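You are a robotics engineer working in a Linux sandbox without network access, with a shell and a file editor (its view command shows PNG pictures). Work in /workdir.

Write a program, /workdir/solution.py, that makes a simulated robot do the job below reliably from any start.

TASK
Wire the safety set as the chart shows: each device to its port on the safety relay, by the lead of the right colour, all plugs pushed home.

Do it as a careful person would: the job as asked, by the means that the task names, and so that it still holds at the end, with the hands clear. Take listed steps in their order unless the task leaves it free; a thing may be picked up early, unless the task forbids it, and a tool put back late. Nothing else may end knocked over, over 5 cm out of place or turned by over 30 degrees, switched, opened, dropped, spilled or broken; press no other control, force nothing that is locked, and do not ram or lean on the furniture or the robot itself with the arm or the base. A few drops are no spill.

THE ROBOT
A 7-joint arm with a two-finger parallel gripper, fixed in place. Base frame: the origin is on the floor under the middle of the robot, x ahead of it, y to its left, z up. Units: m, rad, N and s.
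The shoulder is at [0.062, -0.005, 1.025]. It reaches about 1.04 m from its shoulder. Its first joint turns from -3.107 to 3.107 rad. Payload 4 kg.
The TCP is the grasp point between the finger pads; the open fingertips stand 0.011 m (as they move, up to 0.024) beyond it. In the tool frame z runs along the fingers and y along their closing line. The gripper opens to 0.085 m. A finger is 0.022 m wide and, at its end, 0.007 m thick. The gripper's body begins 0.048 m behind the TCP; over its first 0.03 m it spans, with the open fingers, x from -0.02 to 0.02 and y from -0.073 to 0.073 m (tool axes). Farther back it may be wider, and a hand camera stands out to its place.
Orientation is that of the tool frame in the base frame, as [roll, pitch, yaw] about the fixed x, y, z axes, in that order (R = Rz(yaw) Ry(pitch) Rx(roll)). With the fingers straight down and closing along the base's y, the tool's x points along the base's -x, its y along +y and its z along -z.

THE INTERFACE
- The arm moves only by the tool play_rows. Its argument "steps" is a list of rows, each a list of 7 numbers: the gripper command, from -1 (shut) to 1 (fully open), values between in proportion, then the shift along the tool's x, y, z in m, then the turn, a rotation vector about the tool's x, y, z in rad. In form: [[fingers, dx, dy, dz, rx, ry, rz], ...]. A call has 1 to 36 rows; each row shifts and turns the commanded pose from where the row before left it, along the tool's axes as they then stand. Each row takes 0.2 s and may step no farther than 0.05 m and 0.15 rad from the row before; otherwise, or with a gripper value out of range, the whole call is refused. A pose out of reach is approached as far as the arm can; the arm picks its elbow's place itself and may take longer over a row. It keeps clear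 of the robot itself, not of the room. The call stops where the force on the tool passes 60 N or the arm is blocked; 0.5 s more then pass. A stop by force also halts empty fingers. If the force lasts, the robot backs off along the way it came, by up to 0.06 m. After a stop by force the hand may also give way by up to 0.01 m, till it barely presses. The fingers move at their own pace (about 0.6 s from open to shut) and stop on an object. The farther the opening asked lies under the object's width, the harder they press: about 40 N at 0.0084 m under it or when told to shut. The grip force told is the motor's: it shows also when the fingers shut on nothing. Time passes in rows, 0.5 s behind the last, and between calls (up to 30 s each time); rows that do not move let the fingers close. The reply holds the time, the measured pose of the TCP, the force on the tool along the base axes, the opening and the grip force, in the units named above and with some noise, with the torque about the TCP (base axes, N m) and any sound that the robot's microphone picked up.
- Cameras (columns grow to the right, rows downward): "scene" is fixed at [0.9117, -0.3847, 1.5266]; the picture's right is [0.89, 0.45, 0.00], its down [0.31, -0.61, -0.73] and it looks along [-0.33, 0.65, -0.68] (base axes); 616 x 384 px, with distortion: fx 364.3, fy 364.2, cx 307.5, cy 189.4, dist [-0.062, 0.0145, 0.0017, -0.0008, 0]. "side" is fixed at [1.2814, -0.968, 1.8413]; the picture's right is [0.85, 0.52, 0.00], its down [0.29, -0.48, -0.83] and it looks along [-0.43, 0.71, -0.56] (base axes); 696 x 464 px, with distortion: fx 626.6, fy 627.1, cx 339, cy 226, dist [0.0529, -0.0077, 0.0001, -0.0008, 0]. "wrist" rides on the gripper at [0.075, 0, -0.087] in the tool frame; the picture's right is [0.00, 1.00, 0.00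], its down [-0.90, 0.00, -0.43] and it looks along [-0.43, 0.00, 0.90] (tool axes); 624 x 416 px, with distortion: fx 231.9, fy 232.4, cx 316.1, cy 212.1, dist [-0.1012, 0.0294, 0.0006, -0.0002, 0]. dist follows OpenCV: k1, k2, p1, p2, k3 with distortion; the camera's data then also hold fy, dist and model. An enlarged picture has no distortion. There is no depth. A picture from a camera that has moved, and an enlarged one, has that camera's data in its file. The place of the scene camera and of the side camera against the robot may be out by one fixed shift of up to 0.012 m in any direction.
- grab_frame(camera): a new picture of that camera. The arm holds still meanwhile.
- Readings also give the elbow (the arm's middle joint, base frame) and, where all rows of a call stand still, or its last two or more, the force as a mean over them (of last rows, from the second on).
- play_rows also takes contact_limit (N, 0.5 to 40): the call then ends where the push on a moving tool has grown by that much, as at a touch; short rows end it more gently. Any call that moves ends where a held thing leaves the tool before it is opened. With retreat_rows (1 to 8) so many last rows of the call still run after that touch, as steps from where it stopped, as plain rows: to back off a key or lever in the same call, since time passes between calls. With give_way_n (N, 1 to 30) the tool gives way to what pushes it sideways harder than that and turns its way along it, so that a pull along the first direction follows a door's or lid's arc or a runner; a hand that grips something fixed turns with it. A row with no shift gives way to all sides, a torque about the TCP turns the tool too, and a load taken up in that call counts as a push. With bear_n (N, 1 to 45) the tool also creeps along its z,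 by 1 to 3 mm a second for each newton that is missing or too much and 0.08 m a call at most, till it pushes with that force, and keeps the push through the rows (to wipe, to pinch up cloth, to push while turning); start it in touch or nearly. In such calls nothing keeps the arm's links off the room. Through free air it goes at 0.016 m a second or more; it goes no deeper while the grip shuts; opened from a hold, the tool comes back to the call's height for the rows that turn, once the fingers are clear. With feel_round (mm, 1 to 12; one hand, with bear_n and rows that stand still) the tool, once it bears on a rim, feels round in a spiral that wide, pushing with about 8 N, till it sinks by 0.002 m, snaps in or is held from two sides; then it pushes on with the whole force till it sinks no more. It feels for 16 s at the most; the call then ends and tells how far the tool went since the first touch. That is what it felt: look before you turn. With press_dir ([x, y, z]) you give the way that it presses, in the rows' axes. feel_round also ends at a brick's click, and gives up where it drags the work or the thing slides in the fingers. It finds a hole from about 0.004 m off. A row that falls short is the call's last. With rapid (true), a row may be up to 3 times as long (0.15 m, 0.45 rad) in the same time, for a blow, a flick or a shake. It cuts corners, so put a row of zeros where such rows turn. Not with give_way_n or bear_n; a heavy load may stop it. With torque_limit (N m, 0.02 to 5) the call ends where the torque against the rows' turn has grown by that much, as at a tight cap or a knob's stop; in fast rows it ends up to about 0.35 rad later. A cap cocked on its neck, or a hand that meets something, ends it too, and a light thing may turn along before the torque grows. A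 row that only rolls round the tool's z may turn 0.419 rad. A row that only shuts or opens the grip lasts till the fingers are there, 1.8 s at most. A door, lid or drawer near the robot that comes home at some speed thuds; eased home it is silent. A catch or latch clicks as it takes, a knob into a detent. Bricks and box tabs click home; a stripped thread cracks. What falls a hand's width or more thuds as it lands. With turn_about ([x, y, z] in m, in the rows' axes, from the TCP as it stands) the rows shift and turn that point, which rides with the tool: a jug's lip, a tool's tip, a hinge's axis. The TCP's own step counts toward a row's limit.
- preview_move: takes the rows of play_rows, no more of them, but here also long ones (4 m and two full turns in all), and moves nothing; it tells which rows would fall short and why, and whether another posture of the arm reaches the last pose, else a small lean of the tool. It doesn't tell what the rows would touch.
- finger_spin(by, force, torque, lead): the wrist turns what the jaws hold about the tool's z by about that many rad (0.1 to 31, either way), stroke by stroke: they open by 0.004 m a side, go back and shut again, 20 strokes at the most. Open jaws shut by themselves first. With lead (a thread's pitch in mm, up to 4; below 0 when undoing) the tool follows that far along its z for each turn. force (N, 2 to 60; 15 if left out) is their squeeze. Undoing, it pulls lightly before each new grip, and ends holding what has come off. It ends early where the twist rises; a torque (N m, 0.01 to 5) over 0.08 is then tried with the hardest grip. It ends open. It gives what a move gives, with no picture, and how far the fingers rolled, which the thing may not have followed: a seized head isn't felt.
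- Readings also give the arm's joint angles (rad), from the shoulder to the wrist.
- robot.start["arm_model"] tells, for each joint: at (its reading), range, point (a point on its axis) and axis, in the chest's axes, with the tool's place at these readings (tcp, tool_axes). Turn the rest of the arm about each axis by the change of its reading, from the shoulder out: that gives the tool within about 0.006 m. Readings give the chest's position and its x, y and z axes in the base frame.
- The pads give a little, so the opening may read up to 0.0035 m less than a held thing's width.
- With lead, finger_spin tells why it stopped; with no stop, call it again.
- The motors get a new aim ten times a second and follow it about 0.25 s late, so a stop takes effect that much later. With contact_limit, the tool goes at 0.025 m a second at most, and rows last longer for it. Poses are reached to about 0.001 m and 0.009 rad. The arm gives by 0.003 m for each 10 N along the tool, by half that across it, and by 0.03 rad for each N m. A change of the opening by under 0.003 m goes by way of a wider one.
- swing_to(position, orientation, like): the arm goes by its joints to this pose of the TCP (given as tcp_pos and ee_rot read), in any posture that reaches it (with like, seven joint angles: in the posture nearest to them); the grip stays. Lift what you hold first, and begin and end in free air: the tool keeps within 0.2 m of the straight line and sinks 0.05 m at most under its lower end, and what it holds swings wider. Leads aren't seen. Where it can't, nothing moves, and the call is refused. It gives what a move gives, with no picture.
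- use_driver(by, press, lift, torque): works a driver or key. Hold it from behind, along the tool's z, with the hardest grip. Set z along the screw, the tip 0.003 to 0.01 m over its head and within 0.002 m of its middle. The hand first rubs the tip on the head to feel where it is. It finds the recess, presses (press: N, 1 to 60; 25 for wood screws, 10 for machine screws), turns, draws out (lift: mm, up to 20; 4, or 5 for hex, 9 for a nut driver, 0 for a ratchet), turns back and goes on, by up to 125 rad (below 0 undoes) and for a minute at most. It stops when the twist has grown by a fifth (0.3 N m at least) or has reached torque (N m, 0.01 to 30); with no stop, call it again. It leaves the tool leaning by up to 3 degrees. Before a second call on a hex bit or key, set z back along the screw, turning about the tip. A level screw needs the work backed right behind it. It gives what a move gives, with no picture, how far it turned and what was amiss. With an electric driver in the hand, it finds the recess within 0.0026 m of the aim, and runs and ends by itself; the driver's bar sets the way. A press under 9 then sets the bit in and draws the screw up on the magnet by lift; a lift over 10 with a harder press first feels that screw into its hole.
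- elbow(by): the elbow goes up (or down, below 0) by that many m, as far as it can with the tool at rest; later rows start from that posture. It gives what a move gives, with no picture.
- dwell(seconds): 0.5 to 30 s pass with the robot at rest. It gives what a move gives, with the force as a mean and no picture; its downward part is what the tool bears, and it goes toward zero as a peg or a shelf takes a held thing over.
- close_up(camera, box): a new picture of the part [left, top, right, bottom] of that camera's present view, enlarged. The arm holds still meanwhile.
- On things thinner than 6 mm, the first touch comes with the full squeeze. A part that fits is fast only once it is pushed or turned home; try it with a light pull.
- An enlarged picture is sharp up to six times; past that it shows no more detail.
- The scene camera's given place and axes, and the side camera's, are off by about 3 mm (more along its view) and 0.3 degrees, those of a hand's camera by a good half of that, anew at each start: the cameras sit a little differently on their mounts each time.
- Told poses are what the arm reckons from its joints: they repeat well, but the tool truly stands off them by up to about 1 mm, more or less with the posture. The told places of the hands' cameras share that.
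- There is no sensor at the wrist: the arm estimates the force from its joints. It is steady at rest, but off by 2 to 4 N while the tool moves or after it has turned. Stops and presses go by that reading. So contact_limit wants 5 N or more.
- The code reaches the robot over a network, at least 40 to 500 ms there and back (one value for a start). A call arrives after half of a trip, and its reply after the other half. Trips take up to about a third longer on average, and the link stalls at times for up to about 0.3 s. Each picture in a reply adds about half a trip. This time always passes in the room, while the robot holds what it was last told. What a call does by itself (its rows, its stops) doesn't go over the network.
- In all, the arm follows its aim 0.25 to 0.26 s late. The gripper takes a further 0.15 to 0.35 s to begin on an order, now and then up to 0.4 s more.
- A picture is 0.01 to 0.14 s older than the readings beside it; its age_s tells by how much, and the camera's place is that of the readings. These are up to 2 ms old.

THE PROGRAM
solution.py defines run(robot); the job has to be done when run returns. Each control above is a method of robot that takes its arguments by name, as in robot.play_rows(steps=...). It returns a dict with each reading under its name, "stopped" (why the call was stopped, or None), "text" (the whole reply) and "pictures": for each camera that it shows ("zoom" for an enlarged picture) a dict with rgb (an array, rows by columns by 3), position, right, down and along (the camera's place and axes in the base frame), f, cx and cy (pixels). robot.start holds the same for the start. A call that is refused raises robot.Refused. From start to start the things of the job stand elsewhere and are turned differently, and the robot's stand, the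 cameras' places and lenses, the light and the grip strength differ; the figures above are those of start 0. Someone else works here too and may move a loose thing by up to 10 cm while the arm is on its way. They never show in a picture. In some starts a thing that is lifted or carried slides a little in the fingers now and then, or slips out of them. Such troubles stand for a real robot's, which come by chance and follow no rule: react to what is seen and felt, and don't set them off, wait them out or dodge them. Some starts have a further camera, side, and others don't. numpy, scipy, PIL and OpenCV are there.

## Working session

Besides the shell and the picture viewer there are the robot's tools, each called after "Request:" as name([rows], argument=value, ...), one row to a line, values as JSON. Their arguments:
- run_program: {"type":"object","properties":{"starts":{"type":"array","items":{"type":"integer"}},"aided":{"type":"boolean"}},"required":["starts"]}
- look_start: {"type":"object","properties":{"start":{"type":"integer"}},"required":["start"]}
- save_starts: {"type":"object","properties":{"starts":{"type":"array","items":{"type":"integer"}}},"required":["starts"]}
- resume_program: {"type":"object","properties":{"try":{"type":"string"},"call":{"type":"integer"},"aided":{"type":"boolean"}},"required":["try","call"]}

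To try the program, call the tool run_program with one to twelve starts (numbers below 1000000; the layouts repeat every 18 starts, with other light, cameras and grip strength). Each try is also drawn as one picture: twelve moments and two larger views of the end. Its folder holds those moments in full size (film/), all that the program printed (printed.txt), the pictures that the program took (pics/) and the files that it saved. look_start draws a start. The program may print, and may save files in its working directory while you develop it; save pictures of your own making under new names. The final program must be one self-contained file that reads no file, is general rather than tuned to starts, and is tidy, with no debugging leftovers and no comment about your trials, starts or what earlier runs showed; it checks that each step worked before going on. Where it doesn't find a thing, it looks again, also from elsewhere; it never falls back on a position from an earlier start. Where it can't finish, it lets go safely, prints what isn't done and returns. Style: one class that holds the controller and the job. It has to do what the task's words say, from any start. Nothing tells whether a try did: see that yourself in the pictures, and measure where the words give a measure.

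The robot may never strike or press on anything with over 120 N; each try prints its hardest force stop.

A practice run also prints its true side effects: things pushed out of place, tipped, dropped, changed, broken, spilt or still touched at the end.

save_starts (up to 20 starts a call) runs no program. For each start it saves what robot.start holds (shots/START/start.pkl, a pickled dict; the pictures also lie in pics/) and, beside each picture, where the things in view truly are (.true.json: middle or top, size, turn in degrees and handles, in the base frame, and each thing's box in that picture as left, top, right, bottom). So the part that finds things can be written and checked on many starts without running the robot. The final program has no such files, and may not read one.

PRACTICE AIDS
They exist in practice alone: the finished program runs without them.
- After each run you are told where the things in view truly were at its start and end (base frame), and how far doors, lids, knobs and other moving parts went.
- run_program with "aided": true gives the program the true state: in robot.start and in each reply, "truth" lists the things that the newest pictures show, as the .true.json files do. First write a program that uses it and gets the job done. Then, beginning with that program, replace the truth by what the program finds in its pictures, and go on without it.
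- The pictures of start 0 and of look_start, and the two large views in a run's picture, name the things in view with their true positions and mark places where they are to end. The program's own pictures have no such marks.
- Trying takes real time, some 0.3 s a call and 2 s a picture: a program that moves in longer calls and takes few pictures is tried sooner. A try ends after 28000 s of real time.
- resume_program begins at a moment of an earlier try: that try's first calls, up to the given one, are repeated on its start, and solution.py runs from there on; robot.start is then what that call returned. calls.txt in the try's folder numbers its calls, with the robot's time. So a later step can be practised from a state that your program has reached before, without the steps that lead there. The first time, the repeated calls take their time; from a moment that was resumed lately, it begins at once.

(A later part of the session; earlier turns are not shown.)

```bash
cd /workdir && cat src/00_head.py src/60_class.py src/66_wire.py src/95_job.py
```

```text
"""Wires the safety set as its chart shows.

The program finds the rack of devices, reads the chart, and then takes the leads one by one:
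it grips a plug, lays the lead out in front of the rack, pushes the plug into its relay port,
and does the same with the other plug at the device.

Most places are in the rack's frame: the origin is on the table under the relay's middle port,
x points into the rack, y along it to the left and z up. Lengths are in metres.
"""
from collections import Counter, namedtuple
from itertools import product

import cv2
import numpy as np
from scipy import ndimage
from scipy.optimize import least_squares, linear_sum_assignment, minimize
from scipy.spatial.transform import Rotation

# The rack: sockets along its face, and its parts as boxes (x0, x1, y0, y1, top).
PORT_Y = (0.072, 0.036, 0.0, -0.036, -0.072)
DEVICE_Y = (0.212, 0.142, -0.142, -0.210, -0.278)
SOCKET_Z = 0.038
RELAY_LENGTH, RELAY_DEPTH, RACK_TOP = 0.200, 0.094, 0.058
RACK_BOXES = ((0.0, 0.094, -0.100, 0.100, 0.060), (0.0, 0.084, -0.308, 0.242, 0.060),
              (-0.006, 0.100, -0.316, 0.250, 0.004),
              (0.050, 0.080, 0.126, 0.158, 0.182), (0.050, 0.080, 0.196, 0.228, 0.182),
              (0.046, 0.080, -0.164, -0.120, 0.092), (0.040, 0.080, -0.230, -0.190, 0.122),
              (0.035, 0.084, -0.303, -0.253, 0.097))
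BENCH = (-0.24, 0.39, -0.655, 0.585)
USUAL_BENCH_HEIGHT = 0.75
LANDING_X, LEAD_LENGTH, LAID_LENGTH, LEAD_DROP, ARCH_DEPTH = -0.10, 0.384, 0.32, 0.40, 0.16
LAYING_PATH = ((0.0, 0.98), (0.10, 0.95), (0.25, 0.90), (0.42, 0.82), (0.75, 0.62), (0.92, 0.42))
SEARCH_SPOTS = ((0.0, 0.40), (0.0, -0.44), (-0.12, 0.0), (0.17, 0.22), (0.14, -0.26), (0.12, 0.0))

# The chart: a leaning board with a row for each device (name, coloured bar, port number).
CHART_LEAN, CHART_WIDTH, CHART_HEIGHT = np.radians(60), 0.42, 0.305
CHART_ROWS = (0.207, 0.163, 0.118, 0.074, 0.030)
CHART_NAME, CHART_BAR, CHART_NUMBER = (-0.205, -0.036), (-0.030, 0.118), (0.128, 0.179)

# A plug, measured forwards from the middle of its coloured body, and its cable.
PLUG_RADIUS, NUT_RADIUS, PIN_RADIUS, CABLE_RADIUS = 0.0075, 0.0080, 0.0039, 0.0021
PLUG_Z, BOOT_RADII = 0.0078, (0.0043, 0.00345)
BOOT_END, BODY_END, NUT_END, PIN_END = -0.0245, 0.0135, 0.0226, 0.0336

# The arm, and the hand as boxes in the tool frame (x0, x1, half width, whether it widens with the opening, z0, z1).
UPPER_ARM, FOREARM, TOOL_LENGTH = 0.4208, 0.3144, 0.3095
WRIST_REACH = (0.262, 0.729)
WRIST_BEND, UPPER_ARM_RISE, ELBOW_SWING = 1.93, 1.41, 0.75
ROLL_RANGE = 2.6
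FINGERTIP, PAD_HALF_WIDTH, FINGER_THICKNESS = 0.024, 0.011, 0.007
HAND_BOXES = ((-0.011, 0.011, 0.007, True, -0.013, 0.024), (-0.007, 0.007, 0.0135, True, -0.020, 0.0175),
              (-0.014, 0.014, 0.029, True, -0.040, -0.017), (-0.019, 0.019, 0.056, False, -0.050, -0.022),
              (-0.020, 0.020, 0.068, False, -0.100, -0.050), (-0.052, 0.040, 0.038, False, -0.130, -0.075),
              (0.040, 0.097, 0.046, False, -0.130, -0.084), (-0.048, 0.076, 0.048, False, -0.200, -0.130),
              (-0.048, 0.048, 0.048, False, -0.340, -0.200))

# Finger openings, the gaps read on nothing and on a plug's body, and heights of the TCP.
FULL_OPENING, CATCHING_OPENING, PLUG_OPENING, CABLE_OPENING, SOCKET_OPENING = 0.085, 0.038, 0.028, 0.022, 0.022
EMPTY_GAP, PLUG_GAPS = 0.0012, (0.0125, 0.018)
HOLD_DEPTH, HOVER, LOW_Z, SAFE_Z, HANG_Z = 0.017, 0.04, 0.095, 0.31, 0.45
PLUG_TILTS, PLUG_ROLLS = (0.0, 0.1, 0.2, 0.3, 0.4), (0.0, 0.12, -0.12, 0.19, -0.19, 0.26, -0.26)
FIRM_TILT, LEAST_PLUG_OPENING, OWN_WIDTH = 0.45, 0.020, 0.025
CABLE_TILTS, CABLE_SKEWS = np.linspace(-0.8, 0.8, 17), np.linspace(-0.5, 0.5, 5)
SWING_ROWS, STROKES, LONGEST_TAIL = 6, (0.025, 0.043), 0.15

# How far a plug may seem to stand out when it is home, and how far when it stays in its socket without having clicked.
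HOME_OUT, LODGED_OUT = 0.0012, 0.0065

# Seconds from a look over the bench, and from a look from just above a lead, till the fingers are down.
REACH_TIME, DROP_TIME = 11.0, 2.0
MOST_STEPS = 40

HUES = {"red": (340, 10), "orange": (10, 34), "yellow": (34, 70), "green": (95, 175), "blue": (195, 250)}
UP = np.array([0.0, 0.0, 1.0])

# A grip on a plug or a stretch of cable, with the fingers swung along it (tilt) and across it (roll).
# The fingertips stay above the bench by floor. The nearest plug is tail away along the cable, counted below zero
# where the grip only serves to carry the lead. The lead curls back on the left (1) or right (-1), and most of it
# lies at the angle lie from the part's heading; the plugs of a carried lead point off that line by the angle veer.
# Once taken, the grip holds the part at a depth beyond the TCP.
Grip = namedtuple("Grip", "part opening tilt roll floor tail curl lie veer", defaults=(0, 0, 0, 0, 0, np.pi, 0))
Hold = namedtuple("Hold", "depth tilt tail lie veer", defaults=(HOLD_DEPTH, 0, 0, np.pi, 0))

# A place on a cable, with the length along it to a plug, the direction towards that, and how far it bends on the way.
Step = namedtuple("Step", "length place yaw bend")


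class Wiring:
    """The robot's controller and the wiring job."""

    def __init__(self, robot):
        self.robot = robot
        self.start = self.reading = robot.start
        self.origin, self.axes = np.zeros(3), np.eye(3)
        self.opening = FULL_OPENING
        self.gains = {name: white_balance(p["rgb"]) for name, p in robot.start["pictures"].items()}
        self.lens = robot.start["pictures"]["wrist"]
        position, axes = self.tool()
        self.mount = (axes.T @ (self.lens["position"] - position),
                      np.array([self.lens[k] for k in ("right", "down", "along")]) @ axes)
        self.mount_error = np.zeros(3)
        self.face_views = {}
        self.chart = None
        self.sockets = {}
        self.seated, self.heard = {}, set()
        self.maps, self.in_sight, self.speeds = {}, {}, {}
        self.hold = Hold()
        self.stirred, self.bad_grips = [], []
        self.curls, self.landings, self.setbacks = Counter(), Counter(), Counter()

    # ------------------------------------------------------------ frames and pictures

    def tool(self):
        """The tool's place and axes as last read."""
        axes = Rotation.from_euler("xyz", self.reading["ee_rot"]).as_matrix()
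        return (self.reading["tcp_pos"] - self.origin) @ self.axes, self.axes.T @ axes

    def shoulder(self):
        start = self.start
        return (np.add(start["chest position"], [*start["arm_model"]["point"][0][:2], 0]) - self.origin) @ self.axes

    def distance(self, place):
        """How far out from the shoulder a place is."""
        return np.linalg.norm(np.asarray(place)[:2] - self.shoulder()[:2])

    def shift_frame(self, shift, turn=0.0):
        """Moves the working frame's origin to shift and turns the frame about the vertical."""
        self.origin, self.axes = self.origin + self.axes @ shift, self.axes @ turn_z(turn)

    def view(self, picture, camera):
        """A picture with balanced colours and its camera's place in the working frame."""
        view = {k: picture[k] for k in ("f", "fy", "cx", "cy", "dist") if k in picture}
        view["rgb"] = np.asarray(picture["rgb"], np.float32) * (self.gains[camera] / 255).astype(np.float32)
        view["eye"] = (picture["position"] - self.origin) @ self.axes
        view["axes"] = np.array([picture[k] for k in ("right", "down", "along")]) @ self.axes
        if camera == "wrist":
            view["tool_axes"] = self.tool()[1]
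            view["eye"] += view["tool_axes"] @ self.mount_error
            view["tool"], view["opening"] = self.tool(), self.reading["finger_gap"]  # DEV
        self.dump(view)  # DEV
        return view

    def look(self, camera="wrist"):
        return self.view(self.robot.grab_frame(camera=camera)["pictures"][camera], camera)

    def look_closely(self, points):
        """An enlarged hand-camera picture that holds the points."""
        position, axes = self.tool()
        now = dict(self.lens, eye=position + axes @ (self.mount[0] + self.mount_error), axes=self.mount[1] @ axes.T)
        size = np.array(self.lens["rgb"].shape[1::-1])
        pixels = np.clip(np.nan_to_num(project(now, points)), 0, size)
        low, high = pixels.min(0), pixels.max(0)
        span = size * np.clip(((high - low) / size).max(), 1 / 6, 0.95)
        corner = np.clip((low + high - span) / 2, 0, size - span)
        box = [int(v) for v in (*corner, *(corner + span))]
        return self.view(self.robot.close_up(camera="wrist", box=box)["pictures"]["zoom"], "wrist")

    # ------------------------------------------------------------ motion

    def bearing(self, position):
        offset = np.asarray(position)[:2] - self.shoulder()[:2]
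        return np.arctan2(offset[1], offset[0])

    def middle_yaw(self, position):
        """The hand's yaw at which the last joint is about mid-range."""
        return self.bearing(position) + 0.1 + (0.8 - self.distance(position)) * (2.4 - 3.6 * position[2])

    def pose(self, position, yaw, tilt=0.0):
        """A tool pose (x, y, z, yaw, swing along x and y), its yaw counted within the last joint's range."""
        middle = self.middle_yaw(position)
        return np.array([*position, middle + wrap(yaw - middle), *tilt * heading(yaw)[:2]])

    def present_pose(self):
        position, axes = self.tool()
        swing = axes[:2, 2] / np.sinc(np.arccos(np.clip(-axes[2, 2], -1, 1)) / np.pi)
        upright = tool_axes(0, *swing).T @ axes
        return self.pose(position, np.arctan2(upright[0, 1], upright[1, 1])) + [0, 0, 0, 0, *swing]

    def reaches(self, pose, roll=ROLL_RANGE + 0.15):
        """Whether the arm can take a pose with the elbow in its place and the upper arm well off the vertical."""
        axes = tool_axes(*pose[3:])
        span = pose[:3] - TOOL_LENGTH * axes[:, 2] - self.shoulder()
        length, bearing = np.linalg.norm(span), np.arctan2(span[1], span[0])
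        if not WRIST_REACH[0] < length < WRIST_REACH[1]:
            return False
        rise = np.arcsin(span[2] / length)
        corner = np.arccos((UPPER_ARM ** 2 + length ** 2 - FOREARM ** 2) / (2 * UPPER_ARM * length))
        up, right = heading(bearing, rise + np.pi / 2), heading(bearing - np.pi / 2)
        aside = np.cos(ELBOW_SWING) * up + np.sin(ELBOW_SWING) * right
        x, y, z = (span - UPPER_ARM * (np.cos(corner) * span / length + np.sin(corner) * aside)) @ axes / FOREARM
        return rise + corner < UPPER_ARM_RISE and z > np.cos(WRIST_BEND) and abs(np.arctan2(y, -x)) <= roll

    def leaned(self, pose):
        """The pose, with the hand turned and the fingertips swung out or in as little as it takes to reach it.

        A high pose is also kept far enough out for that.
        """
        outwards, pose = heading(self.bearing(pose)), pose.copy()
        nearest = np.interp(pose[2], (0.25, 0.31, 0.35, 0.45), (0.15, 0.25, 0.31, 0.39))
        pose[:3] += max(0.0, nearest - self.distance(pose)) * outwards
        pose[3] = np.clip(pose[3], *self.middle_yaw(pose) + np.array([-ROLL_RANGE, ROLL_RANGE]))
        options = (pose + [0, 0, 0, 0, *side * lean * outwards[:2]]
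                   for lean in np.arange(0, 1.2, 0.02) for side in (1, -1))
        return next((option for option in options if self.reaches(option, np.pi)), pose)

    def send(self, rows, **options):
        """Plays rows that begin with an opening in place of the gripper command; returns whether all were done."""
        steps = [[float(np.clip(2 * opening / FULL_OPENING - 1, -1, 1)), *map(float, move)] for opening, *move in rows]
        self.reading = self.robot.play_rows(steps=steps, **options)
        self.trace(self.__dict__.pop('aim_at', None))  # DEV
        lines = self.reading["text"].splitlines()
        self.heard |= {sound for sound, line in product(("snap", "pop"), lines) if "heard" in line and sound in line}
        return not self.reading["stopped"] and "out of reach" not in self.reading["text"]

    def play(self, poses, still=1, **options):
        """Runs through (position, axes) poses in rows of lawful length; returns whether the last one was reached."""
        rows, (position, axes) = [], self.tool()
        for next_position, next_axes in poses:
            shift, turn = next_position - position, Rotation.from_matrix(axes.T @ next_axes).as_rotvec()
            count = int(max(np.linalg.norm(shift) / 0.048, np.linalg.norm(turn) / 0.145)) + 1
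            for _ in range(count):
                rows.append([self.opening, *shift @ axes / count, *turn / count])
                axes = axes @ Rotation.from_rotvec(turn / count).as_matrix()
            position = next_position
        rows += [[self.opening, 0, 0, 0, 0, 0, 0]] * still
        self.aim_at = position  # DEV
        return all(self.send(rows[first:first + 36], **options) for first in range(0, len(rows), 36))

    def go(self, *targets, step=0.04, gently=False, **options):
        """Moves through poses in straight lines, leaning the tool where the arm needs that.

        Gently, the path is averaged over one swing of a hanging lead, which then stays calm.
        """
        path = self.present_pose()[None]
        for target in map(self.leaned, targets):
            change = target - path[-1]
            count = int(max(np.linalg.norm(change[:3]), 0.3 * np.linalg.norm(change[3:])) / step) + 1
            path = np.vstack([path, np.linspace(path[-1], target, count + 1)[1:]])
        if gently:
            path = np.pad(path, ((SWING_ROWS - 1,), (0,)), "edge")
            path = np.lib.stride_tricks.sliding_window_view(path, SWING_ROWS, 0).mean(2)
        return self.play([(pose[:3], tool_axes(*pose[3:])) for pose in map(self.leaned, path[1:])], **options)

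    def slide(self, shift, **options):
        return self.go(self.present_pose() + [*shift, 0, 0, 0], **options)

    def elbow_swing(self):
        """The elbow's swing to the right round the arm's line, and how high over that line it can get."""
        position, axes = self.tool()
        wrist = position - TOOL_LENGTH * axes[:, 2]
        right = heading(self.bearing(wrist) - np.pi / 2)
        up = np.cross(right, wrist - self.shoulder()) / np.linalg.norm(wrist - self.shoulder())
        elbow = (self.reading["elbow"] - self.origin) @ self.axes - self.shoulder()
        return np.arctan2(elbow @ right, elbow @ up), np.hypot(elbow @ right, elbow @ up) * up[2]

    def set_elbow(self):
        """Brings the elbow back to its place once it has drifted, unless it has crossed over."""
        swing, highest = self.elbow_swing()
        if swing > 0.05 and abs(swing - ELBOW_SWING) > 0.3:
            self.reading = self.robot.elbow(by=float(highest * (np.cos(ELBOW_SWING) - np.cos(swing))))
            self.trace()  # DEV
            self.log('  elbow', round(swing, 2), round(self.elbow_swing()[0], 2))  # DEV

    def rise(self):
        """Goes up to the safe height, and takes the working posture anew if the elbow or the wrist has crossed over."""
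< truncated lines 266-328 >
...e))

    def let_go(self, colour):
        """Opens the fingers, on the bench if they hold something, and rises."""
        here = self.present_pose()
        if self.holds_any():
            self.slide([0, 0, min(0.0, 0.03 - here[2])], step=0.005, contact_limit=8)
        elif here[2] > 0.03:
            self.log('  lost', self.reading["t"], here[:3])  # DEV
            self.note(colour, [here])
        self.set_fingers(PLUG_OPENING)
        self.slide([0, 0, 0.05], step=0.02)

    def park(self, colour):
        """Lays the held lead out where it has room to splay, to curl up and to slide on the way its plugs point."""
        if not self.lift_clear():
            return False
        self.hold = self.hold._replace(tilt=0.0)
        nearness, by_loose = self.nearness(colour), self.nearness(colour, self.loose_leads())
        crowded, heights = height_map(self.solids(), 0.025), height_map(self.solids(), 0.015)
        length, veer, options = LEAD_DROP - abs(self.hold.tail), self.hold.veer, []
        splay = length * (np.array([-0.5, 0.5]) - 0.2 * self.curls[colour] + 0.3 * np.sin(veer))
        yaws = np.linspace(-0.5, 0.5, 17) * np.pi
        for x, y, yaw in product(np.arange(-0.14, 0.05, 0.02), np.arange(-0.52, 0.47, 0.03), yaws):
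            strip = around([x, y], yaw, np.linspace(-0.01, length, 20), [-0.03, 0.0, 0.03])
            end = [x, y] + length * heading(yaw)[:2]
            if not map_at(crowded, [*strip, *np.linspace([LANDING_X, end[1]], end, 8)]).any():
                fan = around([x, y], yaw, np.linspace(-0.02, length + 0.02, 6), np.linspace(*splay, 5))
                run_out = around(end, yaw + veer, np.linspace(0, 0.2, 11), [0.0])
                run_out = run_out[np.cumsum(map_at(crowded, run_out)) == 0]
                cost = map_at(nearness, strip).max() + map_at(nearness, fan).mean()
                cost += 0.5 * map_at(by_loose, run_out).max() + 2 * np.mean(map_at(crowded, fan) > 0)
                cost += 20 * overhang(fan, 0.04) + 3 * overhang(run_out, 0.04)
                cost += self.distance(end) + self.distance(run_out[-1])
                cost += max(0.0, abs(wrap(yaw + veer - self.middle_yaw([*end, FINGERTIP]))) - 1.7)
                options.append((cost, np.array([x, y, PLUG_Z, yaw - self.hold.lie, 0.0]), yaw, strip))
        for cost, part, yaw, strip in sorted(options, key=lambda option: option[0]):
            if self.fits(Grip(part, PLUG_OPENING), heights):
                self.log('park', self.reading["t"], colour, part[:2], round(yaw, 2), round(cost, 2))  # DEV
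                self.note(colour, strip)
                return self.lay_out(part, yaw + np.pi)
        return False

    def lay_aside(self, colour):
        """Brings the held plug of a lead whose other end is in over a bare spot of the bench."""
        first, second = self.ends(colour)
        nearness, (x, y, _, *turn) = self.nearness(colour), self.present_pose()
        spots = [self.pose([BOOT_END - NUT_END, first, LOW_Z] + (length - self.hold.tail) * heading(yaw), yaw)
                 for length, yaw in product((0.28, 0.25, 0.22), np.sign(second - first) * np.linspace(1.7, 2.2, 8))]
        costs = [map_at(nearness, spot) + 3 * abs(spot[0] - LANDING_X) + 2 * (not self.reaches(spot)) for spot in spots]
        spot = spots[np.argmin(costs)]
        self.log('  aside', spot[:2])  # DEV
        return self.go(np.array([min(x, -0.05), y, LOW_Z, *turn]), spot, spot - [0, 0, 0.045, 0, 0, 0], step=0.015)

    def best_landing(self, colour, curl):
        """The way to start on a lead that leaves its free plug the most room: (cost, x, socket's y, side).

        Laid out to the side that it curls to, the lead rolls its free plug up to the rack; else off the bench's edge.
        A loose lead beside which it comes down may start to slide.
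        """
        nearness, by_loose, options = self.nearness(colour), self.nearness(colour, self.loose_leads()), []
        for first, second in (self.sockets[colour], self.sockets[colour][::-1]):
            side = np.sign(second - first)
            for x in LANDING_X + np.arange(-0.04, 0.011, 0.01):
                line = [[x, first + side * at] for at in LAID_LENGTH + np.arange(-0.03, 0.17, 0.01)]
                near = map_at(nearness, line)
                cost = 0.7 * near[:7].max() + 0.3 * near.max() + 0.7 * map_at(by_loose, line).max()
                cost += 3 * abs(x - LANDING_X) + 0.45 * self.landings[first] + max(0.0, -curl * side)
                options.append((cost, x, first, side))
        return min(options)

    # ------------------------------------------------------------ plugging in

    def plug_pose(self, place):
        """The tool pose that holds the plug at a place, level and pointing at the rack."""
        depth, tilt, *_ = self.hold
        return self.pose(place - depth * heading(0.0, tilt - np.pi / 2), 0.0, tilt)

    def aim(self, colour, y, dither):
        """Lines the held plug up with the socket at y; returns the hand's x for the plug to be home, or None."""
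        self.go(self.plug_pose([-PIN_END - 0.016, y, SOCKET_Z]), step=0.015)
        plug, view = self.sight_held(colour) if self.holds_plug() else (None, None)
        if plug is None:
            return None
        socket, pixel = np.array([0.0, y, SOCKET_Z]), find_socket(view, y, 0.004)
        if pixel is not None:
            socket = (socket + on_plane(view, pixel, socket, heading(0))) / 2
        position, axes = self.tool()
        level = Rotation.from_euler("zy", [-plug[3], plug[4]]).as_matrix()
        home, axes = socket + [-NUT_END, 0, dither] + level @ (position - plug[:3]), level @ axes
        hand = home + hand_points(2 * PLUG_RADIUS) @ axes.T
        if abs(plug[4]) > 0.3 or np.any(hand[:, 2] < map_at(height_map(self.solids(), 0.002), hand)):
            return None
        return home[0] if all(self.play([(home - [PIN_END - NUT_END + 0.004, 0, 0], axes)]) for _ in range(2)) else None

    def push(self, home):
        """Pushes the held plug on towards the hand's x of home; returns whether it clicked in.

        A plug that sticks on the way, or wedges in tilted fingers just short of the end, is let settle and pushed again.
        """
        self.heard.discard("snap")
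        for beyond, again in ((0.006, True), (0.009, False)):
            sprung = self.slide([home + beyond - self.tool()[0][0], 0, 0], step=0.002, contact_limit=22)
            clicked, short = "snap" in self.heard, home - self.tool()[0][0]
            self.log('  push', 'c', 'y', 'short', round(short * 1000, 1), clicked)  # DEV
            wedged = short > -0.0001 and self.hold.tilt > 0.15
            if clicked and not wedged or not again or not -0.003 < short < LODGED_OUT:
                return clicked or -0.003 < short < 0.0005
            self.slide([-sprung * (short + beyond), 0, 0], step=0.004)
            self.set_fingers(SOCKET_OPENING)
            self.set_fingers(0.0)

    def plug_in(self, colour, y):
        """Pushes the held plug home in the socket at y and lets go of it; returns False if it is still to be let go."""
        self.set_elbow()
        for dither in (0.0, 0.001, -0.001):
            home = self.aim(colour, y, dither)
            if home is None:
                return False
            if self.push(home):
                self.set_fingers(SOCKET_OPENING)
                self.slide([0, 0, LOW_Z - self.tool()[0][2]], step=0.01)
                self.inspect(self.look_closely([[-0.06, y, SOCKET_Z], [0.015, y, SOCKET_Z]]), colour, y)
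                return True
            self.slide([home - 0.025 - self.tool()[0][0], 0, 0], step=0.004)
        return False

    def inspect(self, view, colour, y):
        """Notes how far the plug of that colour stands out of the socket at y, after a second look if it isn't home."""
        out = plug_standout(view, colour, y)
        if out > HOME_OUT:
            self.log('  doubt', self.dumps, colour, y, round(out * 1000, 1))  # DEV
            out = min(out, plug_standout(self.look_at_face(y - 0.03 * np.sign(y)), colour, y))
        self.log('  standout', self.dumps, colour, y, round(out * 1000, 1))  # DEV
        self.seated.pop(y, None)
        if np.isfinite(out):
            self.seated[y] = out

    def pull_out(self, colour, y):
        """Takes hold of the plug in the socket at y and draws it out."""
        pose = self.pose([-NUT_END - self.seated[y], y, SOCKET_Z + HOLD_DEPTH], 0.0)
        self.opening, self.hold = SOCKET_OPENING, Hold()
        self.log('pull out', self.reading["t"], y)  # DEV
        if self.travel(pose + [0, 0, 0.03, 0, 0, 0]) and self.go(pose, step=0.005, contact_limit=10):
            self.set_fingers(0.0)
            if self.holds_plug() and self.slide([-0.025, 0, 0], step=0.004):
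                del self.seated[y]
                self.heard.discard("pop")
                return True
        self.set_fingers(SOCKET_OPENING)
        self.slide([0, 0, max(0.0, LOW_Z - self.tool()[0][2])], step=0.01)
        self.inspect(self.look_at_face(y), colour, y)
        return False

    # ------------------------------------------------------------ the job

    def connect_first(self, colour):
        """Lays the held lead out along the rack and plugs its held end in; returns whether that worked."""
        _, x, y, side = self.best_landing(colour, self.curls[colour])
        if not self.lift_clear():
            return False
        self.log('first', self.reading["t"], colour, round(x, 2), y, side, round(_, 2))  # DEV
        self.landings[y] += 1
        self.note(colour, [[-0.04, y], [x, y], [x, y + side * LAID_LENGTH]])
        return self.lay_out([x, y], -side * np.pi / 2, self.plug_pose([-0.06, y, 0.078])) and self.plug_in(colour, y)

    def connect_second(self, colour):
        """Plugs in the held end of a lead whose other end is in; returns whether that worked."""
        first, second = self.ends(colour)
        self.log('second', self.reading["t"], colour, second)  # DEV
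        x, y, _, *turn = self.present_pose()
        way = [np.array([at, y, LOW_Z, *turn]) for at in (x, min(x, -0.06))]
        self.note(colour, [[x, y] for x in (0.0, -ARCH_DEPTH) for y in (first, second)])
        return self.go(*way, self.plug_pose([-0.06, second, 0.078]), step=0.015) and self.plug_in(colour, second)

    def connect(self, colour):
        """Plugs the held lead in, taking it anew on the bench where the hold on it is not fit for that."""
        tethered = self.filled(colour)
        plug_in, lay_down = (self.connect_second, self.lay_aside) if tethered else (self.connect_first, self.park)
        for tries_left in (2, 1, 0):
            if self.holds_plug() and plug_in(colour):
                return
            if not (self.holds_any() and lay_down(colour) and tries_left and self.holds_plug() and self.regrip(colour)):
                break
        self.let_go(colour)

    def advance(self, colour):
        """Takes hold of a lead and tries to bring one more of its plugs home."""
        filled = self.filled(colour)
        loose = [y for y in filled if not self.is_home(y)]
        grip = None if loose or filled and len(self.bad_grips) > 2 else self.find_grip(colour)
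        self.log('grip', self.reading["t"], colour, bool(grip))  # DEV
        if self.pick(colour, grip) if grip else filled and self.pull_out(colour, (loose + filled)[0]):
            if self.holds_plug() or not filled:
                self.bad_grips.clear()
            if grip and not filled:
                self.curls[colour] = grip.curl
            self.connect(colour)
        self.speeds = {}

    def urge(self, colour):
        """How much there is to be said for going on with a lead now."""
        turns = -6 * (self.setbacks[colour] // 3)
        if self.filled(colour):
            return turns + 4
        # A lead that lies before the rack, or has no room to spare beyond the others' sockets, comes early.
        port, device = self.sockets[colour]
        spare = abs(port + np.sign(device - port) * LAID_LENGTH) - 0.25
        early = 2.7 * (abs(self.place(colour)[1]) < 0.18) - 10 * spare
        # Lifting a lead may set one that it touches sliding, and that had better be the nearer of the two.
        out = self.distance(self.place(colour))
        stirs = any(self.distance(self.place(other)) > out for other in self.neighbours(colour))
        return turns + early - 0.3 * stirs - self.best_landing(colour, 0)[0]

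    def plugs_home(self, colour):
        return sum(map(self.is_home, self.sockets[colour]))

    def unfinished(self):
        return [colour for colour in self.sockets if self.plugs_home(colour) < 2]

    def inspect_all(self):
        for middle in (0.177, 0.0, -0.21):
            self.travel(self.pose([-0.03, middle, 0.2], 0.0))
            self.opening = FULL_OPENING
            view = self.look_at_face(middle)
            for colour, sockets in self.sockets.items():
                for y in sockets:
                    if abs(y - middle) < 0.08:
                        self.inspect(view, colour, y)

    def wire_up(self):
        """Works on the leads till a last look shows every plug home."""
        self.opening, self.maps = PLUG_OPENING, {}
        for spot in SEARCH_SPOTS[:3]:
            self.look_over(spot)
        for _ in range(MOST_STEPS):
            self.truth()  # DEV
            colour = self.sliding_lead() or max(self.unfinished(), key=self.urge)
            self.log('STEP', self.reading["t"], colour, {c: round(self.urge(c), 2) for c in self.unfinished()} if 0 else '')  # DEV
            before = self.plugs_home(colour)
            self.advance(colour)
            self.setbacks[colour] += self.plugs_home(colour) <= before
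            if self.reading["finger_gap"] < EMPTY_GAP:
                raise RuntimeError("the fingers no longer open")
            if "pop" in self.heard or not self.unfinished():
                self.heard.clear()
                self.inspect_all()
                if not self.unfinished():
                    return

    def run(self):
        try:
            self.find_rack()
            self.calibrate()
            self.sockets = self.find_wiring()
            self.wire_up()
        except (RuntimeError, self.robot.Refused) as error:
            print("Stopped:", error)
        except BaseException as error:  # DEV
            import traceback; self.log(traceback.format_exc()[-900:])  # DEV
            return print("dev stop", repr(error)[:80], self.unfinished())  # DEV
        self.set_fingers(PLUG_OPENING)
        self.slide([0, 0, max(0.0, SAFE_Z - self.tool()[0][2])])
        self.truth()  # DEV
        self.log('END', self.reading["t"], self.unfinished(), dict(self.setbacks))  # DEV
        if not self.sockets:
            print("Nothing is wired.")
        elif self.unfinished():
            print("Not wired:", ", ".join(self.unfinished()))
        else:
            print("All leads are wired and pushed home.")


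def run(robot):
    Wiring(robot).run()
```

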